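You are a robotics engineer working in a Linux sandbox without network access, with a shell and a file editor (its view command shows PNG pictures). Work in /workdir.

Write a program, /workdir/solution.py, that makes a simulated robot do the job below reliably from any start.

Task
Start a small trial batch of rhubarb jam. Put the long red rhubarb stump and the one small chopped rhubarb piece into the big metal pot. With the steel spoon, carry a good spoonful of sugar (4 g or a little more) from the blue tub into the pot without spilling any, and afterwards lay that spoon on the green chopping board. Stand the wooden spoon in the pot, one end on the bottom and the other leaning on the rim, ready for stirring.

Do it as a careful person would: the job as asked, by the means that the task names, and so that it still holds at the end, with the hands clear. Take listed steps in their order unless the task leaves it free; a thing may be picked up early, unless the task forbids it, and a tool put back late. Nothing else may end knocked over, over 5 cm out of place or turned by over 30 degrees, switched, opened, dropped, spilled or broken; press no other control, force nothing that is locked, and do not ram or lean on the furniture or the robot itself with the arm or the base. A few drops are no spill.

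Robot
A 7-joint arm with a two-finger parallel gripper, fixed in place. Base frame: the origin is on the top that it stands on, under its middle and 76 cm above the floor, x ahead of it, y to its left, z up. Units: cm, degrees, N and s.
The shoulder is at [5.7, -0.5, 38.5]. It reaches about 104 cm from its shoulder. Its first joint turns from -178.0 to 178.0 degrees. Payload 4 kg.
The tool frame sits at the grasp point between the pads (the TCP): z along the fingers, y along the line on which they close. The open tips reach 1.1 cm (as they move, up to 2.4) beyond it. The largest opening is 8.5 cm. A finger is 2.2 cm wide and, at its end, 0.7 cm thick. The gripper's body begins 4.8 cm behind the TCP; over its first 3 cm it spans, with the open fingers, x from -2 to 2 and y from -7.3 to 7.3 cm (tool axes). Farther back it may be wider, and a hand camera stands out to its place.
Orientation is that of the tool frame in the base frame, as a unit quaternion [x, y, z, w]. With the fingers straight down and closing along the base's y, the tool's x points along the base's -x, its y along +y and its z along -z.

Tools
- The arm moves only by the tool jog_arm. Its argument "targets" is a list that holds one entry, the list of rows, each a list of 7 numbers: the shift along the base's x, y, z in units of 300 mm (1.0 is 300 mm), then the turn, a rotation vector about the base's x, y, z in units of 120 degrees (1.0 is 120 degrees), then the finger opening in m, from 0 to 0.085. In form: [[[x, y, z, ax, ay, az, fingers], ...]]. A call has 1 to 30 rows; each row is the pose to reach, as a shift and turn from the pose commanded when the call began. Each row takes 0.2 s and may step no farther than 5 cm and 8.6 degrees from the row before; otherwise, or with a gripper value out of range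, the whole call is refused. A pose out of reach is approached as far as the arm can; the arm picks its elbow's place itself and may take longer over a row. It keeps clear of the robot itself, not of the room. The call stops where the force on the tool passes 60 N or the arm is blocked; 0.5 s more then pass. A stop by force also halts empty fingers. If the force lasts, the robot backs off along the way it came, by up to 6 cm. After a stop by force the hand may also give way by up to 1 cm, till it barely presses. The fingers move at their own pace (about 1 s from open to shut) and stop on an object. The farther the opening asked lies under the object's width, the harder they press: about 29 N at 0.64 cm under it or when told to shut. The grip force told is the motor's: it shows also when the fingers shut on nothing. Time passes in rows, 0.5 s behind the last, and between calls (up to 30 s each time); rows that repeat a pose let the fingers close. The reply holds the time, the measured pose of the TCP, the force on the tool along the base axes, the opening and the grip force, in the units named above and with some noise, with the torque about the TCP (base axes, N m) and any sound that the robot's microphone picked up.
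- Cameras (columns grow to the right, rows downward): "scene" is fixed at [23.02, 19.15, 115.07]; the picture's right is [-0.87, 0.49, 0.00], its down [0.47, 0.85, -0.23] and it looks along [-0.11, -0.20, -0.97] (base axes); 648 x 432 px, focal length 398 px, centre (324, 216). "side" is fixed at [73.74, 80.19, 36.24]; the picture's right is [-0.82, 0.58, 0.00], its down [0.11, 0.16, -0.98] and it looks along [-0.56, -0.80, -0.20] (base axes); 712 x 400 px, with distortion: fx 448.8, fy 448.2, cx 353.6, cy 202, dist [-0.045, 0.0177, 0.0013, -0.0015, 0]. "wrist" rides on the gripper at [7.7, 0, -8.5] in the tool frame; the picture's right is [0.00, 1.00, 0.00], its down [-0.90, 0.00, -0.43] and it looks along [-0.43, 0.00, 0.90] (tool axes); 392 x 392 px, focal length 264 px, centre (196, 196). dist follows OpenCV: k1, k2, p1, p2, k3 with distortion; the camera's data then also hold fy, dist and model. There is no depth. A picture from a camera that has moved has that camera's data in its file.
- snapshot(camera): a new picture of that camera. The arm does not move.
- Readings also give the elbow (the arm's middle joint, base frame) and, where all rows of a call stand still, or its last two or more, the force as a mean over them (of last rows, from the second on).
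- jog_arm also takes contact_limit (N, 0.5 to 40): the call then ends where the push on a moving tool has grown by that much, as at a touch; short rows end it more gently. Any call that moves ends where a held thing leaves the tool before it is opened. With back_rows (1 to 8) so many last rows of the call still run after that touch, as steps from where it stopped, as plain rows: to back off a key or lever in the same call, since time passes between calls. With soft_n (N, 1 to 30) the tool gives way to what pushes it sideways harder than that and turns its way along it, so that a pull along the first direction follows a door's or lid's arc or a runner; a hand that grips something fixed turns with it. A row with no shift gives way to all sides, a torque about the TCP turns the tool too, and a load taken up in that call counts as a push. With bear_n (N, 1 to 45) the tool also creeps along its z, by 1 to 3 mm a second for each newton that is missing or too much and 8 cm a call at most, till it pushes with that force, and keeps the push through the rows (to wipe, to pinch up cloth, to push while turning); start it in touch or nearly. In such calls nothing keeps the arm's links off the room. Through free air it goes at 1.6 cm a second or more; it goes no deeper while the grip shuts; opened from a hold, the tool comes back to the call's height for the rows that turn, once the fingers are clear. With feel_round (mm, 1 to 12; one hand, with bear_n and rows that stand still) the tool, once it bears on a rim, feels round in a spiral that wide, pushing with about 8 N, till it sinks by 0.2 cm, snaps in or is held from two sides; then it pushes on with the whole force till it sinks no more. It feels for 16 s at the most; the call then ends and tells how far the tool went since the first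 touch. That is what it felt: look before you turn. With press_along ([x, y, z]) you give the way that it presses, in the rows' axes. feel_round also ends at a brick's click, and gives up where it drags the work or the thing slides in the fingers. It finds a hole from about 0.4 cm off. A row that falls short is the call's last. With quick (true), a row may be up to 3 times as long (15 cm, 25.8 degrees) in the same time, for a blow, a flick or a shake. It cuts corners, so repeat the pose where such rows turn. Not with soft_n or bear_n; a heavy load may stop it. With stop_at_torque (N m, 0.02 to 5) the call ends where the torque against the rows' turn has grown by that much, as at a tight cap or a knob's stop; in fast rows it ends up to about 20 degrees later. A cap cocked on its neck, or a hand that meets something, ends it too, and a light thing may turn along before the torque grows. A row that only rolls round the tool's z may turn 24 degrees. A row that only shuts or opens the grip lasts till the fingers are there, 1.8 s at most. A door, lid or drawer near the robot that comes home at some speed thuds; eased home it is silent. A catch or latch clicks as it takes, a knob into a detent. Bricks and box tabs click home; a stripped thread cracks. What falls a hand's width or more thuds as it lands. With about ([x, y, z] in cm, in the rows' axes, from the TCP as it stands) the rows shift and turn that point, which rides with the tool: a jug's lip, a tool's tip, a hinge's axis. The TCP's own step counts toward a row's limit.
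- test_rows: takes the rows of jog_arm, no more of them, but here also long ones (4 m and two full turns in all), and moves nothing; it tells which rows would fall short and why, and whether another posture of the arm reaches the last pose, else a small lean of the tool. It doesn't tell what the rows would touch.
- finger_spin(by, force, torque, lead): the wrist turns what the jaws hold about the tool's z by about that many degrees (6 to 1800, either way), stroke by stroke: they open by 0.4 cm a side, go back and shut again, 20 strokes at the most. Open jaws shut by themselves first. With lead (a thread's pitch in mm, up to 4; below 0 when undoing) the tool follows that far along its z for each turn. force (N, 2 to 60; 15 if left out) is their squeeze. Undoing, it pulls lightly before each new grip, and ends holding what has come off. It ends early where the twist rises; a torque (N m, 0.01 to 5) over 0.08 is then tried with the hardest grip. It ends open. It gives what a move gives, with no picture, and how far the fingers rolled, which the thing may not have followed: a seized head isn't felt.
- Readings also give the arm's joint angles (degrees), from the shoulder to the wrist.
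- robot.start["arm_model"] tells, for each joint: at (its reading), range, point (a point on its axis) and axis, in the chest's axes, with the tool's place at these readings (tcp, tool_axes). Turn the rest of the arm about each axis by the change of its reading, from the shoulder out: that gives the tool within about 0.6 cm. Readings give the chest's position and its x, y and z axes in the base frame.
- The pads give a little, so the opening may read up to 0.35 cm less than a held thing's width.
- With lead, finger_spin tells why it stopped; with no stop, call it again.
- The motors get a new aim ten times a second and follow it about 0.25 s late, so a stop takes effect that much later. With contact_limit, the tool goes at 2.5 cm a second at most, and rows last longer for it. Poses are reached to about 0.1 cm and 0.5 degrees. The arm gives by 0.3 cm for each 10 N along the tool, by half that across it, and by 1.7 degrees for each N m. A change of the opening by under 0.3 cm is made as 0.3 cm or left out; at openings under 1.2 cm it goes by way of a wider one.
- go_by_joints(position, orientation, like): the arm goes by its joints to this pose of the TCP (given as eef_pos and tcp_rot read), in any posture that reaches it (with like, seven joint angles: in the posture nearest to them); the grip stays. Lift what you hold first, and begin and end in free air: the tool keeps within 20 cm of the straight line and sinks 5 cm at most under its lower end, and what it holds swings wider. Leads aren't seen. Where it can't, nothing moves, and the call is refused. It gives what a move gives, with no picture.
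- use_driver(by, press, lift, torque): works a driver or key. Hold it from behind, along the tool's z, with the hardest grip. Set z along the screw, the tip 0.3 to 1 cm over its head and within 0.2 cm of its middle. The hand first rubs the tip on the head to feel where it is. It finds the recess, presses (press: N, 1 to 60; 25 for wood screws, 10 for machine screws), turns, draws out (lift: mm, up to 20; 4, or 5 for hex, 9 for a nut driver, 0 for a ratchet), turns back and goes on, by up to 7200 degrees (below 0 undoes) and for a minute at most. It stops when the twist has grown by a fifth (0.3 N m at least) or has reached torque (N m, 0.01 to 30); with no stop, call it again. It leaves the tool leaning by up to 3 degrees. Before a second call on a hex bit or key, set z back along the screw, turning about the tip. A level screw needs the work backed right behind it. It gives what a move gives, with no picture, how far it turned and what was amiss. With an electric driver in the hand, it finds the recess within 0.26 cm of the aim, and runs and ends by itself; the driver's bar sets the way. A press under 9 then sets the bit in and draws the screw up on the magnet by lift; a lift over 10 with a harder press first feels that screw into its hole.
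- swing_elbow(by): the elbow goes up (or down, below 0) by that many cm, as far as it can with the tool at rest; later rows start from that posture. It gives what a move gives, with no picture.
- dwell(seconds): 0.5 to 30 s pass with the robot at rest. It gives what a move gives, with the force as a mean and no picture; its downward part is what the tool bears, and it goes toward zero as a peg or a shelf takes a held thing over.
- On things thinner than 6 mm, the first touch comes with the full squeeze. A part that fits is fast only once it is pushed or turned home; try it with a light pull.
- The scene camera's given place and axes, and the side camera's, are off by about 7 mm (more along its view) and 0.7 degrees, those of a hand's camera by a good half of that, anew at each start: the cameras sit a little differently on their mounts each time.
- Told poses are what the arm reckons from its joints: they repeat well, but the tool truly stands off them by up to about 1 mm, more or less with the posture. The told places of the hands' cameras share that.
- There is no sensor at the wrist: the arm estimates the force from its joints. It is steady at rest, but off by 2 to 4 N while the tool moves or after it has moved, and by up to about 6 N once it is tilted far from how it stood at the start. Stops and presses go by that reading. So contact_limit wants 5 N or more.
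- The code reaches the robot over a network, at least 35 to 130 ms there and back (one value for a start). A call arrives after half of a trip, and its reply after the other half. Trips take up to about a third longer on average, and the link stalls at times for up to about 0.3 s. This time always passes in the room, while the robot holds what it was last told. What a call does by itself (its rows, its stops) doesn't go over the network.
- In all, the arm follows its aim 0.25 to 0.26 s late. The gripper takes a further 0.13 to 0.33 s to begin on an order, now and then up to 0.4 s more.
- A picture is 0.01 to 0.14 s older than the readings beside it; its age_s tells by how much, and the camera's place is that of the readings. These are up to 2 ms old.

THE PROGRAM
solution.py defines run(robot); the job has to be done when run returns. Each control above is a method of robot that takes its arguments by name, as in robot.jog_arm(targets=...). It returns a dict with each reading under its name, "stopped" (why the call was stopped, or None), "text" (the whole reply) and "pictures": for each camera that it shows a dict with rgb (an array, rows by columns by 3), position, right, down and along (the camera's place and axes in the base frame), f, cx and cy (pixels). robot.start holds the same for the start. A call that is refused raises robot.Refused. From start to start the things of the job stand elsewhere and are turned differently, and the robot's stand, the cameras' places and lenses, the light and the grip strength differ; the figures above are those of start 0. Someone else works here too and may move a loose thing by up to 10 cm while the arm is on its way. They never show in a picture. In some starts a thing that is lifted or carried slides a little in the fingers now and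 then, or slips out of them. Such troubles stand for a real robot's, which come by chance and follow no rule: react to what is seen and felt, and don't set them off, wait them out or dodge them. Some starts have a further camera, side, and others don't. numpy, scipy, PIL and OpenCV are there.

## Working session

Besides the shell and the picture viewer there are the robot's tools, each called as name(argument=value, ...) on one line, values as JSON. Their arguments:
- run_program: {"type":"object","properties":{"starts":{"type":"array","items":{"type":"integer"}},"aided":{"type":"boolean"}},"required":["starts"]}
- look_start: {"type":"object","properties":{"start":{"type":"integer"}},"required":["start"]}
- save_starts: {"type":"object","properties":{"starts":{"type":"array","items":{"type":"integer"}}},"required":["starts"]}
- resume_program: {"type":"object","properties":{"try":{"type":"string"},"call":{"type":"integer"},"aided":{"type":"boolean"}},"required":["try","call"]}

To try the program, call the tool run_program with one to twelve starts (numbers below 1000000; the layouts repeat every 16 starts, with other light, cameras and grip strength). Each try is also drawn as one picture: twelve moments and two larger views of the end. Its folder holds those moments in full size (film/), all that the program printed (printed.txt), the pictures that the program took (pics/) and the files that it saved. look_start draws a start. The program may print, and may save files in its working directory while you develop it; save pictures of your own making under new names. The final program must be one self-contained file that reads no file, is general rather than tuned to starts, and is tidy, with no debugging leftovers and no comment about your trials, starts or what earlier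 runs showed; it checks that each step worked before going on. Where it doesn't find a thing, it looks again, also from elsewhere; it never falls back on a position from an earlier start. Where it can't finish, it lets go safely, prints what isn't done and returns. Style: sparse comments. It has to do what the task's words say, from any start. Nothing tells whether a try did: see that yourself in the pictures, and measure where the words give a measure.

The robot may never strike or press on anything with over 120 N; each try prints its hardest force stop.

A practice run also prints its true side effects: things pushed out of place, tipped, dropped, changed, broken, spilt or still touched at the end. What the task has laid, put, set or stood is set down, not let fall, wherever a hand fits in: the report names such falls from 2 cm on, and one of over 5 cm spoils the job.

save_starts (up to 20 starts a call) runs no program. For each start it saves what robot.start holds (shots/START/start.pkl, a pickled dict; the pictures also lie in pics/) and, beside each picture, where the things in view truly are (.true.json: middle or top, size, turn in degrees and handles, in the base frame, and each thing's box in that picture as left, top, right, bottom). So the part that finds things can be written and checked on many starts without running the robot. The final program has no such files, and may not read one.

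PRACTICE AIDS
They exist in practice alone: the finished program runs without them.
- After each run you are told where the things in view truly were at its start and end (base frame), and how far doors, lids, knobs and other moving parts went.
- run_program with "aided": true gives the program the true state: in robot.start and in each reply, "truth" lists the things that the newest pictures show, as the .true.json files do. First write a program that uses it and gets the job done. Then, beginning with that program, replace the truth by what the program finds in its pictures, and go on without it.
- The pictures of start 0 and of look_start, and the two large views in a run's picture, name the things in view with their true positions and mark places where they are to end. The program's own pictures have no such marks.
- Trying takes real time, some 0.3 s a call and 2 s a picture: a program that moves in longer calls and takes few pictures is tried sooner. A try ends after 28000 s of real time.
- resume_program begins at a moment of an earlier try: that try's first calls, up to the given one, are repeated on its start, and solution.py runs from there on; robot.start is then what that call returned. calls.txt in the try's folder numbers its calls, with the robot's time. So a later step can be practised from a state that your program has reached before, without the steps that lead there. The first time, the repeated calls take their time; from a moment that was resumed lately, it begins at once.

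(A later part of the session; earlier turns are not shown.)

```bash
cd /workdir && cat src/e_cook.py dev/truth_eyes.py dev/lib.py
```

```text
def grip(s, lean, flipped, clearance):
    """The hand in a lying thing's frame, its fingertips at s and that far above the support."""
    z = clearance + 1.1 * abs(np.sin(np.radians(lean)))
    return hand_at(s, 0, z, 180 * flipped, lean) @ shift(0, 0, -FINGER_REACH)


def way_down(hand):
    back = hand @ shift(0, 0, -14)
    return [raised(back, hand[2, 3] + TRAVEL_Z + 0.5 - back[2, 3]), hand @ shift(0, 0, -5), hand]


def apart(A, B):
    return norm(A[:3, 3] - B[:3, 3]), abs(wrap(yaw_of(A) - yaw_of(B)))


class Cook:
    def __init__(self, robot):
        self.arm = Arm(robot)
        self.room = Room()
        self.things = self.room.things
        self.planner = Planner(self.arm.kin, self.room)
        self.eyes = Eyes(robot, self.arm, self.room)
        self.lost = {}
        self.sugar_level = self.sugar_place = self.empty_spoon = None
        self.loaded = False

    def rank(self, options, gap=None, load=None, **how):
        load = self.arm.load if load is None else load
        return self.planner.rank(options, gap or self.arm.gap, self.arm.q, load, **how)

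    def go(self, options, floor=TRAVEL_Z, limit=np.inf, **how):
        """Travel to the first pose of the best workable option; gives its poses and its note."""
        barred = []
        for cost, keys, note, q in self.rank(options, **how):
            if cost > limit or len(barred) > 7:
                break
            if any(abs(q - other).max() < 30 for other in barred):
                continue
            route = self.planner.route(self.arm.q, q, self.arm.gap, self.arm.load, floor)
            if route:
                self.arm.travel(route)
                return keys, note
            barred.append(q)
        raise NoWay("no clear way for the arm")

    def rise(self, height=TRAVEL_Z + 1):
        """Take the hand, and what it holds, up clear of everything."""
        here = self.arm.pose
        lift = height - self.planner.hand_clearance(here, self.arm.gap, self.arm.load, None)[1]
        if lift < 0.5:
            return
        ways = [(0, 0, 0)] + [(*(far * heading(a)), far / 5) for far in (4, 9) for a in range(0, 360, 45)]
        options = []
        for (x, y, cost), first in itertools.product(ways, (2.5, 7)):
            keys = [raised(here, min(first, lift)), shift(x, y, min(first, lift)) @ here, shift(x, y, lift) @ here]
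            options.append((cost, keys, None))
        ranked = self.rank(options, stay=True)
        self.arm.jog(ranked[0][1] if ranked else [raised(here, lift)], step=2)

    def view_from(self, point, height, baseline=0.0):
        """Take pictures of a point from that height: one, or three beside each other for depth."""
        options = []
        for yaw, tilt, extra in itertools.product(range(0, 360, 20), (0, 10, 20), (0, 6)):
            T = hand_at(0, 0, height + extra, yaw, tilt + 17)
            eye = apply(T, self.eyes.mount)[0]
            T[:2, 3] = point[:2] - eye[:2] - (eye[2] - point[2]) * np.tan(np.radians(tilt)) * heading(yaw)
            keys = [T @ shift(0, -baseline, 0), T, T @ shift(0.9 * baseline, 0, 0.43 * baseline)]
            options.append((abs(tilt - 10) / 12 + extra / 4, keys, None))
        keys, _ = self.go(options, floor=TRAVEL_Z if self.room.clutter else SURVEY_Z)
        views = [self.eyes.shoot()]
        for key in keys[1:] if baseline else []:
            self.arm.jog([key])
            views.append(self.eyes.shoot())
        return views

    def sweep(self, bearings, radius, baseline=0.0):
        for bearing in bearings:
            try:
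                yield self.view_from(np.append(BASE_AXIS + radius * heading(bearing), 0), SURVEY_Z + 8, baseline)
            except Setback as trouble:
                print(f"no view toward {bearing} degrees: {trouble}")

    def survey(self):
        here = self.arm.pose
        out = here[:2, 3] - BASE_AXIS
        top = shift(*out * min(0, 46 / norm(out) - 1), SURVEY_Z + 4 - here[2, 3]) @ here
        top[:3, :3] = Rot.from_rotvec([out[1], -out[0], 0] / norm(out) * 12, degrees=True).as_matrix() @ top[:3, :3]
        self.arm.jog([raised(here, (top[2, 3] - here[2, 3]) / 2), top], step=4)
        groups = [*self.sweep((-30, 15, 55, 90), 62, 5.0), *self.sweep((80, 30, -25), 38, 5.0)]
        if not groups:
            raise Setback("the table could not be looked over")
        self.eyes.survey(groups)
        self.need(POT, TUB, BOARD, WOOD, STEEL, STUMP, PIECE)
        self.eyes.map_clutter(groups)

    def search(self, name):
        """Look for a thing around where it was last, then all over the table."""
        last = self.things.pop(name, self.lost.pop(name, None))
        self.rise()
        for height in () if last is None else (30, 45):
            try:
                if self.eyes.find(name, self.view_from(last[:3, 3] * [1, 1, 0], height), last, 25):
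                    return
            except Setback as trouble:
                print(f"no view of the {name}: {trouble}")
        for views in itertools.chain(self.sweep((80, 30, -20, -70), 45), self.sweep((-30, 15, 60), 65),
                                     self.sweep((105, 140, 175, -110), 40)):
            if self.eyes.find(name, views):
                return
        raise Setback(f"the {name} is nowhere to be seen")

    def need(self, *names):
        for name in names:
            if name not in self.things:
                self.search(name)

    def recheck(self, name):
        """Look at a thing from here; gives how it stands off from what was thought, or None if that is much."""
        before = self.things[name]
        if not self.eyes.find(name, [self.eyes.shoot()], before, 13):
            self.search(name)
            return None
        after = self.things[name]
        far, turn = apart(before, after)
        if name in (POT, TUB):
            return shift(after[:3, 3] - before[:3, 3]) if far < 1.2 else None
        return after @ np.linalg.inv(before) if far < 1.2 and turn < (50 if name == PIECE else 8) else None

    def approach(self, name, options, **how):
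        """Go to where the best option begins and make sure that the thing is still where it was."""
        self.need(name)
        for _ in range(5):
            keys, note = self.go(list(options(self.things[name])), **how)
            correction = self.recheck(name)
            if correction is not None:
                return correction @ keys, note
        raise Setback(f"the {name} does not stay put")

    def take(self, name, grips, limit=np.inf):
        opening, least, most = GRASPS[name]
        self.arm.fingers(OPEN)
        keys, hold = self.approach(name, lambda T: [(cost, way_down(T @ g), g) for cost, g in grips],
                                   gap=opening, ignore=name, limit=limit)
        self.arm.jog([keys[1]], gap=max(opening, 5.5))
        correction = self.recheck(name)
        if correction is None:
            raise Setback(f"the {name} has been moved")
        self.arm.jog([correction @ keys[1]], gap=opening)
        if self.arm.jog([correction @ keys[2]], step=0.5, touch=7):
            short = norm(self.arm.pose[:3, 3] - (correction @ keys[2])[:3, 3])
            self.arm.jog([raised(self.arm.pose, 0.3)])
            if short > 0.7:
                raise Setback(f"the fingers met something on the way to the {name}")
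        self.arm.fingers(0)
        if not least < self.arm.gap < most:
            self.arm.fingers(opening)
            raise Setback(f"the fingers missed the {name}")
        in_hand = np.linalg.inv(self.arm.pose) @ self.things.pop(name)
        in_hand[1, 3] = 0
        self.arm.held, self.arm.in_hand = name, in_hand
        self.rise()
        self.eyes.check_hold()

    def hand_for(self, pose):
        return pose @ np.linalg.inv(self.arm.in_hand)

    def set_down(self, keys):
        """Bring the held thing down to the last pose, let go and come back the same way."""
        name = self.arm.held
        self.arm.jog(keys[:-1])
        if self.arm.jog(keys[-1:], step=0.5, turn=1.5, touch=6):
            if norm(self.arm.pose[:3, 3] - keys[-1][:3, 3]) > 1.2:
                self.arm.jog(keys[-2::-1])
                raise Setback(f"the {name} met something on its way down")
        self.things[name] = self.arm.pose @ self.arm.in_hand
        self.arm.held = None
        self.arm.fingers(self.arm.gap + 1.8)

    def add_rhubarb(self, name):
        if self.arm.held != name:
            self.need(name, POT)
            if self.room.in_pot(name):
                return
            quarters = (0, 90, 180, 270) if name == PIECE else (0, 180)
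            self.take(name, [(abs(lean) / 8, spin(2, a) @ grip(0, lean, 0, 0.25))
                             for a in quarters for lean in (0, 10, -10, 20)])

        def options(pot):
            outward = pot[:2, 3] - BASE_AXIS
            spare = pot[:2, 3] + 6.5 * outward / norm(outward)
            for yaw, back, side in itertools.product(range(0, 360, 20), (1, 2, 3), (-2.8, 2.8)):
                x, y = pot[:2, 3] - back * heading(yaw) + side * heading(yaw + 90)
                turned = yaw + yaw_of(self.arm.pose @ self.arm.in_hand) - yaw_of(self.arm.pose)
                place = placed(x, y, POT_FLOOR + 0.05, turned)
                crowding = (9 - norm(balls_of(name, place)[:, :2] - spare).min()).clip(0)
                yield crowding / 2, [raised(self.hand_for(place), dz) for dz in (30, 18, 2.5, 0)], None

        keys, _ = self.approach(POT, options, gap=self.arm.gap + 1.8)
        self.set_down(keys)
        self.arm.jog(keys[-2::-1])
        self.confirm(name, self.room.in_pot, "in the pot")

    def confirm(self, name, test, where):
        self.arm.fingers(OPEN)
        if not self.eyes.find(name, [self.eyes.shoot()], self.things[name], 8):
            self.search(name)
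        if not test(name):
            raise Setback(f"the {name} is not {where}")

    def fetch_spoon(self):
        """Take the steel spoon slantwise from behind, after laying it handier if that can't be done."""
        scooping = [(abs(lean - 40) / 8 + abs(s + 1.3), grip(s, lean, 0, 0.15))
                    for s in (-1.3, -2) for lean in (40, 35, 45)]
        try:
            self.take(STEEL, scooping, limit=5)
        except NoWay:
            self.relay_spoon(scooping[0][1])
            self.take(STEEL, scooping)

    def relay_spoon(self, wanted):
        spoon, opening, places = self.things[STEEL], GRASPS[STEEL][0], self.eyes.bare_places()
        handy = self.rank([(norm(T[:2, 3] - spoon[:2, 3]) / 15, way_down(T @ wanted), k)
                           for k, T in enumerate(places)], gap=opening, ignore=STEEL)
        costs = {k: cost for cost, _, k, _ in handy[::-1]}

        def laying(hold):
            return [(cost, way_down(raised(places[k], 0.05) @ hold), None) for k, cost in costs.items()]

        grips = []
        for lean, flipped in itertools.product((-30, -15, 0, 15, 30, 45), (0, 1)):
            hold = grip(-1, lean, flipped, 0.15)
            for cost, *_ in self.rank(laying(hold), opening, balls_of(STEEL, np.linalg.inv(hold)), ignore=STEEL)[:1]:
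                grips += [(cost + abs(s) / 2, grip(s, lean, flipped, 0.15)) for s in (-1, 1, -3)]
        self.take(STEEL, grips)
        keys, _ = self.go(laying(np.linalg.inv(self.arm.in_hand)), gap=opening)
        self.set_down(keys)
        self.arm.jog(keys[-2::-1])

    def spoon_path(self, origin, bearing, path):
        """Hand poses for the steel spoon's tip at (ahead, height, pitch) from a place."""
        return [self.hand_for(placed(*(origin + u * heading(bearing)), z, bearing, pitch) @ shift(-STEEL_TIP))
                for u, z, pitch in path]

    def dig(self, exit_pitch, high):
        z = self.sugar_level
        steeper = max(0, 5 * (9.5 - z))
        level = (2.5, 19.5 + 1.5 * high, 0)
        return np.array([level, (2, 18 + high, 22), (1, 17 + high / 2, 45), (-1.2, z + 1.5, 62 + steeper / 2),
                         (-0.3, z - 1.2, 58 + steeper), (2.1, z - 2.1, 50 + steeper),
                         (3.3, z - 1.8, exit_pitch + steeper), (3.3, z + 2.5, exit_pitch),
                         (3.1, 13.7 + high / 4, 30), (2.8, 16 + high, 14), level])

    def pour_point(self):
        pot = self.things[POT][:2, 3]
        toward = self.things[STUMP][:2, 3] - pot if self.room.in_pot(STUMP) else np.zeros(2)
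        return pot + toward * 2 / max(norm(toward), 2)

    def scoop(self):
        def options(tub):
            for bearing, high in itertools.product(range(0, 360, 15), (0, 8)):
                keys = self.spoon_path(tub[:2, 3], bearing, [(0, 25 + high, 0), *self.dig(44, high)])
                for turn in (0, -40, 40, -80, 80):
                    pouring = self.spoon_path(self.pour_point(), bearing + turn, POUR)
                    yield abs(turn) / 70 + high / 4, keys + pouring, (bearing, high)

        self.need(POT)
        _, (bearing, high) = self.approach(TUB, options, ignore=TUB)
        self.empty_spoon = self.eyes.check_hold()
        exit_pitch = 44
        for _ in range(4):
            path = smooth(self.dig(exit_pitch, high), (5, 5, 6, 4, 5, 5, 10, 4, 5, 6))
            poses = self.spoon_path(self.things[TUB][:2, 3], bearing, path)
            self.arm.jog(poses[:1])
            self.loaded = True
            self.arm.jog(poses[1:], turn=7)
            grams = self.eyes.sugar_on_spoon(self.empty_spoon)
            print(f"about {grams:.1f} g of sugar on the spoon")
            if LEAST_SUGAR <= grams <= MOST_SUGAR:
                return
            exit_pitch += 5 if grams > MOST_SUGAR else -5
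        raise Setback("no good spoonful of sugar came up")

    def pour(self):
        def plan(path):
            bearing = yaw_of(self.arm.pose @ self.arm.in_hand)
            ranked = self.rank([(abs(turn) / 70, [self.arm.pose, *self.spoon_path(self.pour_point(), bearing + turn, path)],
                                 bearing + turn) for turn in range(-90, 91, 10)], stay=True, ignore=TUB)
            if not ranked:
                raise Setback("no clear way to pour")
            return ranked[0][1:3]

        for _ in range(4):
            keys, bearing = plan(POUR)
            self.arm.jog(eased(self.arm.pose, keys[1]))
            if self.recheck(POT) is not None:
                break
        else:
            raise Setback("the pot does not stay put")
        self.arm.jog(self.spoon_path(self.pour_point(), bearing, smooth(POUR, (8, 8, 10, 8))))
        tipped = self.arm.pose
        self.arm.send([raised(tipped, dz) for dz in (1.2, 0, 1.2, 0, 0, 0)])
        self.loaded = False
        self.sugar_place = np.linalg.inv(self.things[POT]) @ shift(*self.pour_point(), 0)
        self.arm.jog(self.spoon_path(self.pour_point(), bearing, smooth(POUR[::-1], (5, 5, 4, 4))))

    def add_sugar(self):
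        if self.sugar_level is None:
            self.need(TUB)
            self.arm.fingers(OPEN)
            views = self.view_from(self.things[TUB][:3, 3] + [0, 0, 10], 24, 2.5)
            self.sugar_level = self.eyes.sugar_level(views)
        if self.arm.held != STEEL:
            self.fetch_spoon()
        if not self.loaded:
            self.scoop()
        self.pour()

    def lay_spoon(self):
        if self.arm.held != STEEL:
            self.need(STEEL, BOARD)
            if self.room.on_board(STEEL):
                return
            self.fetch_spoon()

        def options(board):
            for x, y, yaw in itertools.product((0, -3, 3, -5.5, 5.5), (0, -3, 3), range(0, 360, 15)):
                place = placed(x, y, BOARD_H + 0.05, yaw)
                margin = (BOARD_HALF - abs(balls_of(STEEL, place)[:, :2]).max(0)).min()
                if margin > 2:
                    yield (7 - margin) / 3 + np.hypot(x, y) / 6, way_down(self.hand_for(board @ place)), None

        self.eyes.check_hold()
        keys, _ = self.approach(BOARD, options, gap=self.arm.gap + 1.8)
        self.set_down(keys)
        self.arm.jog(keys[-2::-1])
        self.confirm(STEEL, self.room.on_board, "on the board")

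    def stand_spoon(self):
        def options(pot, hold):
            sugar = None if self.sugar_place is None else (pot @ self.sugar_place)[:2, 3]
            for bearing, out in itertools.product(range(0, 360, 15), (6.5, 5)):
                foot = pot[:2, 3] + out * heading(bearing)
                pitch = leaning_pitch(out)
                keys = [placed(*foot, z, bearing, pitch + more) @ shift(-WOOD_TIP) @ hold
                        for z, more in ((24, 10), (4, 10), (POT_FLOOR + 0.3, 6), (POT_FLOOR + 0.1, 0))]
                cost = 0 if sugar is None else (7 - norm(foot - sugar)).clip(0)
                yield cost + (6.5 - out) / 3, keys, None

        def lower_part(hold):
            balls = balls_of(WOOD, np.linalg.inv(hold))
            return balls[len(balls) // 3:]

        if self.arm.held != WOOD:
            self.need(WOOD, POT)
            grips = []
            for s, lean, flipped in itertools.product((-3,), (0, 15, -15), (0, 1)):
                hold = grip(s, lean, flipped, 0.12)
                ranked = self.rank(list(options(self.things[POT], hold)), gap=3, load=lower_part(hold), ignore=WOOD)
                grips += [(r[0] + abs(lean) / 15, hold) for r in ranked[:1]]
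            self.take(WOOD, grips)
        hold = np.linalg.inv(self.arm.in_hand)
        keys, _ = self.approach(POT, lambda pot: options(pot, hold), gap=3, load=lower_part(hold))
        self.set_down(keys)
        self.rise(26)
        self.eyes.check_standing()

    def recover(self):
        if self.arm.dropped:
            name, place = self.arm.dropped
            self.lost[name], self.arm.dropped, self.loaded = place, None, False
        self.rise()

    def attempt(self, step, *arguments):
        for _ in range(6):
            try:
                self.recover()
                step(*arguments)
                return True
            except Setback as trouble:
                print(f"setback: {trouble}")
        return False


def smooth(path, rows):
    marks = np.cumsum([0, *rows])
    return np.column_stack([np.interp(np.arange(marks[-1] + 1), marks, c) for c in np.transpose(path)])


def eased(A, B):
    """Poses from A to B that start and stop gently."""
    fine = between(A, B, 0.05, 0.15)[0]
    share = (1 - np.cos(np.linspace(0, np.pi, len(fine) // 20 + 4)[1:])) / 2
    return fine[np.round(share * (len(fine) - 1)).astype(int)]


def leaning_pitch(out):
    """The wooden spoon's slope with its tip that far past the pot's middle and its handle on the rim."""
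    run, rise = out + POT_R - 0.3, POT_H - POT_FLOOR
    return np.degrees(np.arctan2(rise, run) + np.arcsin(WOOD_TIP[2] / np.hypot(rise, run)))


def run(robot):
    cook = Cook(robot)
    steps = [("looking over the table", cook.survey),
             ("the rhubarb stump into the pot", cook.add_rhubarb, STUMP),
             ("the rhubarb piece into the pot", cook.add_rhubarb, PIECE),
             ("the sugar into the pot", cook.add_sugar),
             ("the steel spoon onto the board", cook.lay_spoon),
             ("the wooden spoon into the pot", cook.stand_spoon)]
    for title, *step in steps:
        print(title, "done" if cook.attempt(*step) else "NOT done")

import pickle, time
TRUE = {STUMP: 'rhubarb stump', PIECE: 'rhubarb piece', STEEL: 'spoon', WOOD: 'wooden spoon', POT: 'stock pot', TUB: 'sugar tub', BOARD: 'chopping board'}
def true_pose(name, truth):
    for t in truth:
        if t['name'] == TRUE[name]:
            T = placed(t['centre'][0], t['centre'][1], t['foot_top_z'][0], t['yaw'])
            return T @ shift(0, 1.75, 0) if name == BOARD else T
class Eyes:
    def __init__(self, robot, arm, room):
        np.set_printoptions(precision=2, suppress=True, linewidth=200)
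        self.robot, self.arm, self.room = robot, arm, room
        self.mount = apply(np.linalg.inv(arm.pose), np.array([robot.start['pictures']['wrist']['position']], float))
        self.offset = np.zeros(3)
        self.log = []
    def shoot(self):
        r = self.robot.snapshot(camera='wrist')
        v = View(r['pictures']['wrist'], self.arm.pose)
        v.truth = r['truth']['things'] if isinstance(r['truth'], dict) else r['truth']
        v.entry = dict(view=r['pictures']['wrist'], pose=self.arm.pose.copy(), gap=self.arm.gap, truth=v.truth, held=self.arm.held, in_hand=self.arm.in_hand, use=[])
        self.log.append(v.entry)
        v.frame[:3, 3] += v.hand[:3, :3] @ self.offset
        v.mask_hand(self.arm.gap)
        pickle.dump(dict(log=self.log, start=self.robot.start, clutter=None if self.room.clutter is None else self.room.clutter.data), open('log.pkl', 'wb'))
        return v
    def survey(self, groups):
        views = sum(groups, [])
        self.offset, _ = mount_offset(views, self.arm.gap)
        for v in views:
            v.frame[:3, 3] += v.hand[:3, :3] @ self.offset
            v.usable[:] = 1
            v.mask_hand(self.arm.gap)
            v.entry['use'].append(('survey',))
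        for name in TRUE:
            self.find(name, views)
    def map_clutter(self, groups):
        p = np.vstack([stereo(b, [a, c], 13, 300) for a, b, c in groups])
        p = p[(p[:, 2] > 5.5) & (self.room.to_stand(p) > 3) & (self.room.to_column(p) > 4)]
        for name, r in ((POT, 20), (TUB, 10)):
            p = p[(norm(p[:, :2] - self.room.things[name][:2, 3]) > r) | (p[:, 2] > 22)]
        self.room.clutter = cKDTree(solid_parts(p))
        print('offset', self.offset, 'clutter', self.room.clutter.n)
    def find(self, name, views, near=None, reach=None):
        for v in views:
            T = true_pose(name, v.truth)
            v.entry['use'].append(('find', name, near, reach))
            if T is not None:
                self.room.things[name] = T
                if near is not None: print('  find', name, np.array(apart(T, near)), 'at', self.arm.pose[:3, 3], self.arm.q)
                return True
        return False
    def check_hold(self):
        v = self.shoot()
        v.entry['use'].append(('hold',))
        print('  hold', self.arm.held, self.arm.gap, (self.arm.pose @ self.arm.in_hand)[:3, 3], [(t['centre'], t['yaw'], t['tilt'], t['foot_top_z']) for t in v.truth if t['name'] == TRUE[self.arm.held]])
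        return v
    def bare_places(self):
        out = []
        for x, y, yaw in itertools.product(range(-8, 32, 4), range(-20, 48, 4), range(0, 360, 30)):
            T = placed(x, y, 0, yaw)
            p = apply(T, box(np.linspace(-11, 11, 9), (-4, 0, 4), (1,)))
            b = apply(np.linalg.inv(self.room.things[BOARD]), p)
            if (abs(b[:, :2]) < BOARD_HALF + (1, 4)).all(1).any() or self.room.to_all(p * [1, 1, 0] + [0, 0, 2], None).min() < 1 or self.room.to_stand(p + [0, 0, 7]).min() < 0.5: continue
            if min(norm(p[:, :2] - self.room.things[n][:2, 3]).min() - r for n, r in ((POT, 13), (TUB, 8))) < 0 or y < 20 and self.room.things[POT][1, 3] < 10: continue
            out.append(T)
        return out
    def sugar_level(self, views):
        for v in views: v.entry['use'].append(('level',))
        self.find(TUB, views[1:], self.room.things[TUB], 13)
        p = stereo(views[1], views[::2], 12, 50)
        p = p[norm(p[:, :2] - self.room.things[TUB][:2, 3]) < 4]
        print('  level', len(p), np.percentile(p[:, 2], [10, 50, 90]))
        return 10.0
    def sugar_on_spoon(self, empty):
        self.shoot().entry['use'].append(('load',))
        return 6
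    def check_standing(self):
        self.shoot().entry['use'].append(('standing',))
import pickle,time,glob,sys,os,json
from PIL import Image
for _f in sorted(glob.glob('/workdir/src/[a-z]_*.py')): exec(compile(open(_f).read(),_f,'exec'))
np.set_printoptions(precision=2,suppress=True,linewidth=200)
def save(name,ims,cols=None,scale=1):
    if not isinstance(ims,list): ims=[ims]
    ims=[np.clip(i,0,255).astype(np.uint8) for i in ims]
    ims=[np.dstack([i]*3) if i.ndim==2 else i for i in ims]
    if scale!=1: ims=[cv2.resize(i,None,fx=scale,fy=scale,interpolation=cv2.INTER_CUBIC if scale>1 else cv2.INTER_AREA) for i in ims]
    cols=cols or len(ims); h=max(i.shape[0] for i in ims)+2; w=max(i.shape[1] for i in ims)+2
    M=np.zeros((-(-len(ims)//cols)*h,cols*w,3),np.uint8)
    for k,i in enumerate(ims): M[k//cols*h:k//cols*h+i.shape[0],k%cols*w:k%cols*w+i.shape[1]]=i
    Image.fromarray(M).save('/workdir/pics/'+name+'.png')
def pose_of(st):
    T=shift(np.array(st['eef_pos'],float)); T[:3,:3]=Rot.from_quat(st['tcp_rot']).as_matrix(); return T
def draw(v,pts,col=(0,255,0),im=None,k=1,r=0):
    if im is None: im=cv2.resize(v.rgb,None,fx=k,fy=k,interpolation=cv2.INTER_CUBIC)
    for u,w in (v.project(pts).reshape(-1,2)+.5)*k-.5: cv2.circle(im,(int(round(u)),int(round(w))),r,col,-1)
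    return im
_src=open('/workdir/dev/truth_eyes.py').read(); exec(_src[:_src.index('class Eyes')])
def load_run(run,off=None):
    d=pickle.load(open(f'/workdir/runs/{run}/log.pkl','rb'))
    vs=[View(e['view'],e['pose']) for e in d['log']]
    sv=[v for v,e in zip(vs,d['log']) if ('survey',) in e['use']]
    d['off']=mount_offset(sv,8.53)[0] if off is None else off
    for v,e in zip(vs,d['log']):
        v.frame[:3,3]+=v.hand[:3,:3]@d['off']; v.mask_hand(e['gap']); v.e=e
    d['views']=vs; d['survey']=sv
    return d
```

```bash
cd /workdir && cat dev/t16.py dev/t17.py && ls runs/015_start4 runs/013_start0 && cat runs/015_start4/printed.txt && python dev/t16.py 015_start4 && ls -t pics | head
```

```text
exec(open('dev/lib.py').read())
run=sys.argv[1]
d=pickle.load(open(f'runs/{run}/log.pkl','rb'))
ims=[]
for k,e in enumerate(d['log']):
    if k<21 and k%3!=1: continue
    im=e['view']['rgb'].copy(); u=e['use'][-1] if e['use'] else ('',)
    cv2.putText(im,f"{k} {u[0]} {u[1] if len(u)>1 else ''}",(3,14),0,.5,(255,255,0)); ims.append(im)
save('a',ims,7,.72)
exec(open('dev/lib.py').read())
rows={}
for run in ('015_start12','015_start1','015_start4'):
    d=load_run(run)
    for name,L,W,h,res in ((STUMP,5,3,1.0,.03),(PIECE,2,2,1.0,.03),(STEEL,10.5,2.6,1.2,.03),(WOOD,16,3.2,.8,.045)):
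        vs=[v for v in d['views'] if any(u[0]=='find' and u[1]==name and u[2] is not None for u in v.e['use'])][:2]
        for v in vs:
            T=true_pose(name,v.e['truth'])
            x,y=np.meshgrid(np.arange(-L,L,res),np.arange(W,-W,-res))
            z=section(name,x)[1]
            im=sample(v.rgb,v.project(apply(T,np.dstack([x,y,z]).reshape(-1,3)).reshape(*x.shape,3)))
            for s in np.linspace(SHAPES[name][0,0],SHAPES[name][-1,0],50):
                w=section(name,s)[0]
                for k in (-1,1): im[int((W-k*w)/res),int((s+L)/res)]=(0,255,255)
            rows.setdefault(name,[]).append(im)
save('a',rows[STEEL]+rows[WOOD],2); save('b',rows[STUMP]+rows[PIECE],5)
runs/013_start0:
calls.txt
film
film.png
log.pkl
pics
printed.txt
solution.py

runs/015_start4:
calls.txt
film
film.png
log.pkl
pics
printed.txt
solution.py
offset [-0.19 -0.58  0.86] clutter 761
looking over the table done
  find rhubarb stump [0. 0.] at [16.67 40.04 21.86] [ 50.6  33.2 -35.4 107.5  25.7  47.4 -85.5]
  find rhubarb stump [0. 0.] at [16.67 39.96  8.41] [ 60.1  47.2 -21.5 112.7  36.3  26.9 -94.4]
  hold rhubarb stump 2.91 [16.68 39.98 19.13] [([16.6, 39.9, 20.0], 14.0, 2, [19.1, 20.9])]
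  find pot [0. 0.] at [46.47 31.43 33.06] [ 37.7  30.9   0.2  78.7  -0.2  70.3 -77.4]
  find rhubarb stump [0.11 0.13] at [46.43 31.41 33.22] [ 38.5  30.7   1.3  78.7  -0.6  70.5 -77.1]
the rhubarb stump into the pot done
  find rhubarb piece [0. 0.] at [10.66 32.16 21.86] [ 46.5  26.9 -46.2 123.3  29.5  41.3 -77.3]
  find rhubarb piece [0. 0.] at [10.76 32.21  8.46] [ 67.6  42.8 -19.  129.1  53.1  16.3 -99.1]
  hold rhubarb piece 1.83 [10.65 32.16 19.06] [([10.7, 32.1, 19.8], 35.0, 0, [19.0, 20.6])]
  find pot [0. 0.] at [47.07 35.22 33.15] [  57.    36.6   30.3   72.4  -17.8   75.9 -147.1]
  find rhubarb piece [0.1  0.32] at [46.95 35.25 33.16] [  58.    36.2   31.4   73.5  -18.3   74.8 -146.7]
the rhubarb piece into the pot done
  find sugar tub [0. 0.] at [62.55 22.21 23.91] [ 46.6  51.5  25.2  66.9   8.6  65.1 -94. ]
  level 881 [10.26 10.55 10.97]
  find steel spoon [0. 0.] at [34.67  2.38 21.19] [  35.4   52.8   52.    99.   -25.    86.9 -146.9]
  find steel spoon [0. 0.] at [28.84  1.97  6.48] [  33.5   66.8   43.   109.8  -37.1   65.6 -140.1]
  hold steel spoon 0.93 [26.85  1.4  19.62] [([26.9, 1.4, 20.5], -175.0, 0, [19.6, 21.4])]
  find sugar tub [0. 0.] at [58.87 28.68 26.48] [  57.5   55.7   24.7   60.4   19.9   76.3 -107.7]
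  hold steel spoon 0.93 [60.3  26.21 23.84] [([60.3, 26.2, 24.7], -60.0, 0, [23.8, 25.7])]
about 6.0 g of sugar on the spoon
  find pot [0. 0.] at [41.18 42.66 22.51] [  76.6   61.6   25.    54.7   11.9   88.2 -122.6]
the sugar into the pot done
  hold steel spoon 0.93 [42.66 40.22 19.84] [([42.7, 40.1, 20.7], -61.0, 1, [19.7, 21.7])]
  find chopping board [0. 0.] at [18.56 31.43 22.  ] [ 16.7  42.  -34.  110.9 -15.6  54.3 129.7]
  find steel spoon [0.11 0.22] at [18.59 31.48 22.06] [ 17.1  41.7 -33.2 110.8 -16.2  54.6 130.3]
the steel spoon onto the board done
  find wooden spoon [0. 0.] at [26.98 29.02 20.97] [  55.1   23.7    1.6  119.2   -1.1   37.2 -142.5]
  find wooden spoon [0. 0.] at [26.98 28.93  7.37] [  54.7   43.5    1.2  123.8   -3.8   13.  -140.3]
  hold wooden spoon 1.2 [27.03 36.04 20.27] [([27.1, 36.0, 21.0], 90.0, 1, [20.1, 21.9])]
  find pot [0. 0.] at [47.03 35.02 39.23] [ -2.1  56.1 -49.   57.7 -13.4  90.2 101. ]
the wooden spoon into the pot done
a.png
m.png
b.png
m_wrist3.png
m_wrist2.png
m_wrist1.png
m_wrist0.png
m_side3.png
m_side2.png
m_side1.png
```

View /workdir/pics/a.png

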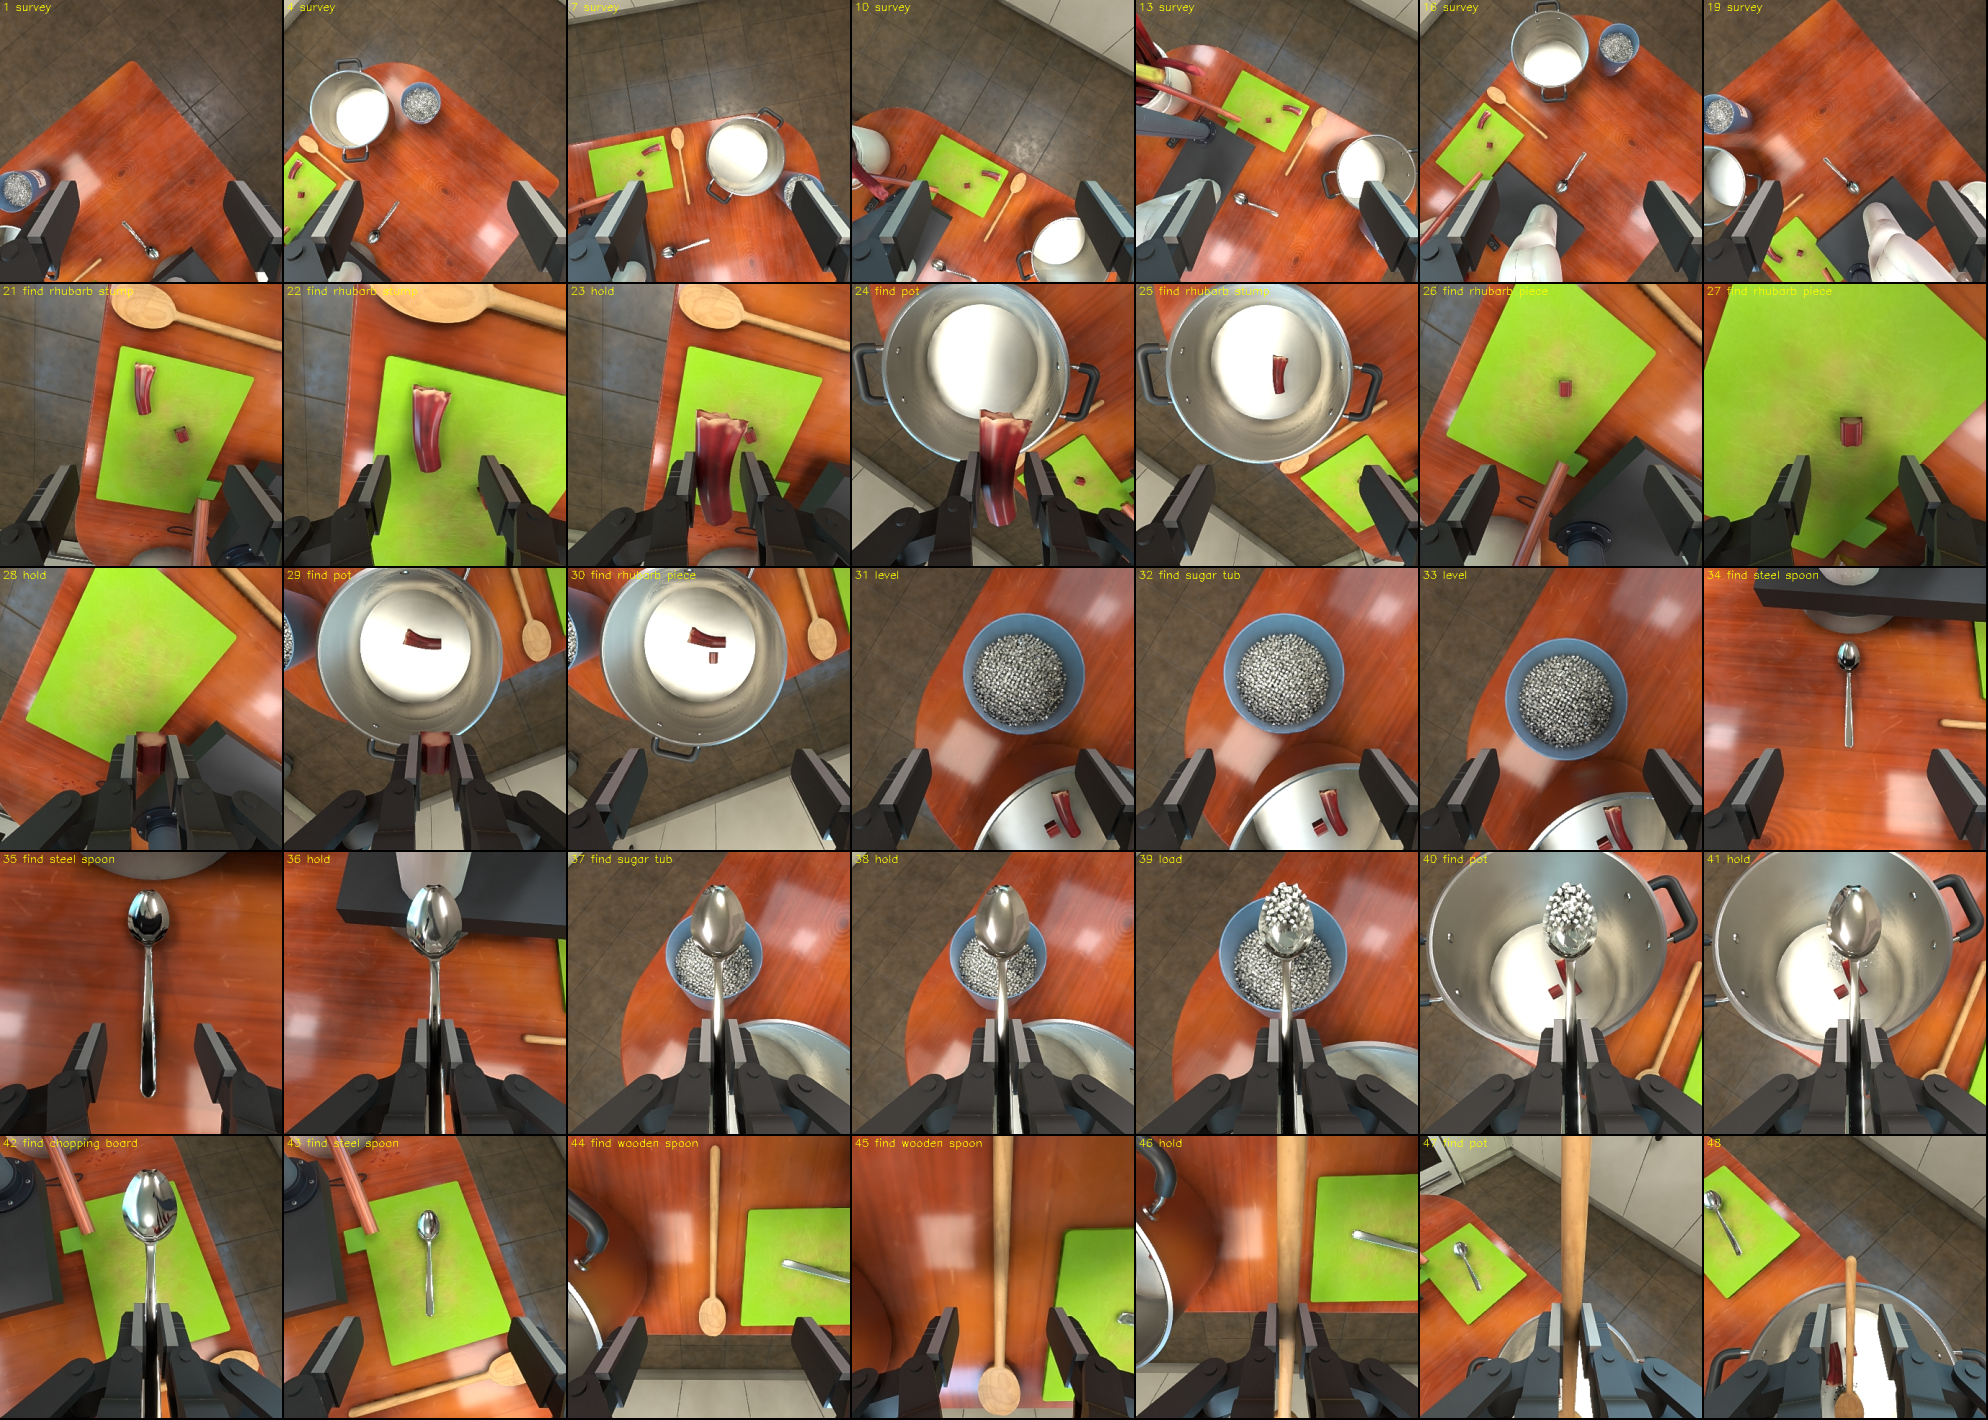

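```bash
cd /workdir && cat dev/t15.py dev/mock.py dev/mockall.sh dev/build_truth.sh; cat runs/015_start1/printed.txt | head -30; cat runs/015_start12/printed.txt | head -50
```

```text
exec(open('dev/lib.py').read())
ims=[]
for run in sys.argv[1:]:
    d=pickle.load(open(f'runs/{run}/log.pkl','rb')); c=d['clutter']
    im=np.zeros((640,640,3))
    for x,y,z in c[np.argsort(c[:,2])]:
        cv2.circle(im,(int(320-(y-30)*5),int(320-(x-20)*5)),3,cv2.applyColorMap(np.array([[min(255,z*4.3)]],np.uint8),cv2.COLORMAP_JET)[0,0,::-1].tolist(),-1)
    for x in range(-40,80,10):
        for y in range(-30,100,10): cv2.putText(im,f'.{x},{y}',(int(320-(y-30)*5),int(320-(x-20)*5)),0,.3,(255,255,255))
    ims.append(im)
save('a',ims,3)
exec(open('/workdir/dev/lib.py').read())
_src=open('/workdir/dev/truth_eyes.py').read(); exec(_src[:_src.index('class Eyes')]); exec(_src[_src.index('class Eyes'):].replace('class Eyes','class TE'))
CL=np.load('/workdir/dev/clutter.npy')
class Mock:
    class Refused(Exception): pass
    def __init__(s,n,jitter=None):
        s.start=pickle.load(open(f'/workdir/shots/{n}/start.pkl','rb'))
        tr=sum([json.load(open(f))['things'] for f in glob.glob(f'/workdir/shots/{n}/pics/*.true.json')],[])
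        s.world={k:true_pose(k,tr) for k in TRUE}
        M=s.world[POT]@np.linalg.inv(placed(33,-4,0,-45))
        s.clutter=apply(M,CL)
        s.kin=Kinematics(s.start); s.q=np.array(s.start['joint angles'],float); s.gap=8.53; s.held=None; s.t=0; s.calls=0
        s.room=Room(); s.clutter=s.clutter[s.room.to_stand(s.clutter)>0]; s.room.clutter=cKDTree(s.clutter); s.room.things=s.world; s.pl=Planner(s.kin,s.room); s.worst=(99,0); s.slack=(99,)
        if jitter: jitter(s)
    @property
    def T(s): return s.kin.forward(s.q)[2][0]
    def check(s,T):
        if s.held: s.world[s.held]=T@s.rel
        keep={k:v for k,v in s.world.items() if k in (POT,TUB)}; s.room.things=keep
        body=hand_balls(s.gap)[0]; p=apply(T,body[:,:3])
        c=min((s.room.to_all(p,None)-body[:,3]).min(), s.pl.arm_clearance(s.kin.forward(s.q)[0])[0])
        s.worst=min(s.worst,(round(float(c),1),s.calls)); s.slack=min(s.slack,(round(float(s.kin.slack(s.q))),s.calls,s.q.round().tolist()))
    def reply(s):
        T=s.T; s.calls+=1
        return {'eef_pos':T[:3,3],'tcp_rot':Rot.from_matrix(T[:3,:3]).as_quat(),'joint angles':s.q.copy(),'finger_gap':s.gap,'stopped':None}
    def jog_arm(s,targets,**kw):
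        rows=np.array(targets[0]); T0=s.T; assert len(rows)<=30; prev=T0
        for r in rows:
            G=shift(T0[:3,3]+r[:3]*30); G[:3,:3]=Rot.from_rotvec(r[3:6]*120,degrees=True).as_matrix()@T0[:3,:3]
            assert norm(G[:3,3]-prev[:3,3])<5 and np.degrees(Rot.from_matrix(G[:3,:3]@prev[:3,:3].T).magnitude())<8.6; prev=G
            s.q=s.kin.solve(s.q[None],G[None],4)[0][0]; s.check(s.T); s.t+=.2
        aim=rows[-1,6]*100; assert 0<=aim<=8.5001
        if aim>s.gap+.2: s.held=None
        if aim==0 and not s.held:
            tip=apply(s.T,np.array([[0,0,2.]]))[0]
            for k,w in ((STUMP,2.3),(PIECE,2),(STEEL,.92),(WOOD,1.1)):
                if norm(balls_of(k,s.world[k])[:,:3]-tip).min()<1.5: s.held=k; s.gap=w; s.rel=np.linalg.inv(s.T)@s.world[k]
        if not s.held: s.gap=aim
        s.t+=1; return s.reply()
    def go_by_joints(s,position,orientation,like):
        q0=s.q; s.t+=abs(like-q0).max()/20+1
        for q in np.linspace(q0,like,10): s.q=q; s.check(s.T)
        return s.reply()
class Eyes(TE):
    def shoot(s): return None
    def survey(s,groups):
        s.room.things.update({k:v.copy() for k,v in s.robot.world.items()})
    def map_clutter(s,g): s.room.clutter=cKDTree(s.robot.clutter)
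    def find(s,name,views,near=None,reach=None): s.room.things[name]=s.robot.world[name].copy(); return True
    def check_hold(s): pass
    def sugar_level(s,v): return 10.0
    def sugar_on_spoon(s,e): return 6
    def check_standing(s): pass
if __name__=='__main__':
    for n in sys.argv[1:]:
        r=Mock(n); t=time.time(); print('== start',n,r.world[STEEL][:2,3],round(yaw_of(r.world[STEEL])))
        run(r); print('calls',r.calls,'sim s',round(r.t),'cpu',round(time.time()-t,1),'worst clearance',r.worst,'slack',r.slack)
cd /workdir; export OMP_NUM_THREADS=1 OPENBLAS_NUM_THREADS=1
python dev/mock.py 0 1 2 3 4 5 6 7 > /tmp/m1.txt 2>&1 &
python dev/mock.py 8 9 10 11 12 13 14 15 > /tmp/m2.txt 2>&1; wait; cat /tmp/m1.txt /tmp/m2.txt | grep -v '[a-z] done$' | grep -v '^about' | uniq -c
cd /workdir; cat src/a_geom.py src/b_plan.py src/c_view.py dev/truth_eyes.py src/e_cook.py > solution.py
offset [-0.05  0.12 -0.62] clutter 5077
looking over the table done
  find rhubarb stump [0. 0.] at [40.01 28.24 21.88] [  40.5   30.9    1.2  102.9   -0.7   46.4 -115.1]
  find rhubarb stump [0. 0.] at [40.   28.31  8.44] [  40.6   46.1    1.4  108.    -2.4   25.6 -113.6]
  hold rhubarb stump 2.92 [40.   28.29 19.09] [([39.9, 28.3, 19.9], -77.0, 0, [19.1, 20.8])]
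  find pot [0. 0.] at [31.61 -0.95 33.1 ] [   2.2   -1.4    4.4  123.     0.2   58.7 -117.9]
  find rhubarb stump [0.11 0.19] at [31.63 -0.78 33.02] [  -1.1   -1.2    0.6  123.     0.4   58.5 -118.5]
the rhubarb stump into the pot done
  find rhubarb piece [0. 0.] at [32.13 34.27 21.89] [  52.7   29.8    0.5  105.    -0.4   45.4 -107.1]
  find rhubarb piece [0. 0.] at [32.25 34.29  8.44] [  53.4   45.5    1.2  109.8   -1.6   24.6 -106.2]
  hold rhubarb piece 1.84 [32.2  34.36 19.04] [([32.2, 34.4, 19.8], -55.0, 0, [19.0, 20.6])]
  find pot [0. 0.] at [33.14 -7.52 32.99] [-11.6   2.    3.9 119.9   0.2  58.3  55.3]
  find rhubarb piece [0.09 0.37] at [33.14 -7.46 33.07] [-15.4   2.   -0.7 119.7   1.   58.4  54.2]
the rhubarb piece into the pot done
  find sugar tub [0. 0.] at [ 21.68 -16.92  24.05] [ -14.3   16.1    2.9  134.    29.5   48.9 -146.2]
  level 4748 [10.3  10.54 10.77]
  find steel spoon [0. 0.] at [ 6.98 32.13 21.14] [ 59.8  33.9 -35.8 111.5  16.7  55.7 -32.6]
  find steel spoon [0. 0.] at [ 6.31 29.8   7.52] [ 68.5  49.  -24.1 119.9  27.5  31.7 -41. ]
  hold steel spoon 0.68 [ 5.41 36.13 19.5 ] [([5.4, 36.1, 20.4], 72.0, 1, [19.5, 21.4])]
  find steel spoon [0.05 0.2 ] at [18.36 38.09 21.16] [  8.4  52.2 -55.4 112.    1.5  38.3  96.6]
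  find steel spoon [0. 0.] at [13.3  41.    6.46] [ 21.6  69.9 -44.2 113.9   8.6  16.3  96.8]
  hold steel spoon 0.92 [ 8.08 43.94 19.57] [([8.1, 44.0, 20.4], 150.0, 0, [19.5, 21.3])]
  find sugar tub [0. 0.] at [  7.33 -26.12  26.4 ] [-114.    28.9   -0.5  114.   -23.    72.2  157.5]
  hold steel spoon 0.92 [  9.76 -24.71  23.8 ] [([9.8, -24.7, 24.7], 30.0, 1, [23.7, 25.6])]
about 6.0 g of sugar on the spoon
  find pot [0. 0.] at [ 26.13 -12.83  22.46] [-101.8   36.2  -42.6  128.7  -13.    45.8  131.2]
the sugar into the pot done
  hold steel spoon 0.92 [ 27.52 -10.42  19.79] [([27.5, -10.4, 20.6], 60.0, 2, [19.6, 21.7])]
  find chopping board [0. 0.] at [40.62 29.76 21.94] [ -6.2  40.9 -31.4 110.8 -34.   36.2 115.7]
  find steel spoon [0.03 0.03] at [40.55 29.79 21.89] [ -6.   40.8 -31.1 111.  -34.4  36.1 116. ]
offset [ 0.1   0.45 -0.32] clutter 4769
looking over the table done
setback: no clear way for the arm
setback: no clear way for the arm
setback: no clear way for the arm
setback: no clear way for the arm
setback: no clear way for the arm
setback: no clear way for the arm
the rhubarb stump into the pot NOT done
  find rhubarb piece [0. 0.] at [32.19 34.3  21.88] [  52.3   29.7   -0.2  105.2    0.    45.  -107.5]
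  find rhubarb piece [0. 0.] at [32.19 34.28  8.45] [  52.6   45.5    0.4  109.8   -1.    24.6 -106.4]
  hold rhubarb piece 1.84 [32.21 34.32 18.99] [([32.3, 34.3, 19.6], -55.0, 0, [18.9, 20.4])]
  find pot [0. 0.] at [31.97 -1.21 33.13] [   2.6   -1.     5.6  122.6    0.    58.6 -137.3]
  find rhubarb piece [0.17 0.1 ] at [31.95 -1.16 33.12] [   2.9   -0.8    5.8  122.4    0.    59.  -137.1]
the rhubarb piece into the pot done
  find sugar tub [0. 0.] at [ 21.7  -16.74  24.11] [ -15.1   16.2    1.9  133.6   29.1   49.6 -146.1]
  level 4661 [ 9.92 10.18 10.46]
  find steel spoon [0. 0.] at [19.25 30.59 21.2 ] [ 17.4  38.5 -32.3 114.5 -15.2  49.2 128.1]
  find steel spoon [0. 0.] at [14.4  32.07  6.84] [ 25.5  59.2 -29.4 119.9 -14.8  22.7 131.9]
  hold steel spoon 0.92 [ 9.1  33.73 19.48] [([9.1, 33.7, 20.4], 163.0, 1, [19.5, 21.3])]
  find sugar tub [0. 0.] at [  6.31 -23.15  26.6 ] [-120.4   20.4    1.5  125.3  -26.5   64.1  155. ]
  hold steel spoon 0.88 [  8.87 -22.47  23.86] [([8.4, -22.5, 24.5], 15.0, 4, [23.1, 25.9])]
about 6.0 g of sugar on the spoon
  find pot [0. 0.] at [ 26.13 -13.92  22.63] [-105.5   33.1  -46.8  131.   -11.7   41.1  125.3]
the sugar into the pot done
  hold steel spoon 0.76 [ 27.68 -11.77  19.91] [([26.7, -13.1, 20.2], 55.0, 4, [18.7, 21.6])]
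  find chopping board [0. 0.] at [42.73 31.77 22.07] [  2.   44.2 -28.4  96.3 -20.5  49.2 111.1]
  find steel spoon [1.84 0.33] at [42.79 31.76 22.11] [  1.7  44.5 -29.   95.9 -19.7  49.5 110.8]
the steel spoon onto the board done
setback: no clear way for the arm
setback: no clear way for the arm
setback: no clear way for the arm
setback: no clear way for the arm
setback: no clear way for the arm
setback: no clear way for the arm
the wooden spoon into the pot NOT done
```

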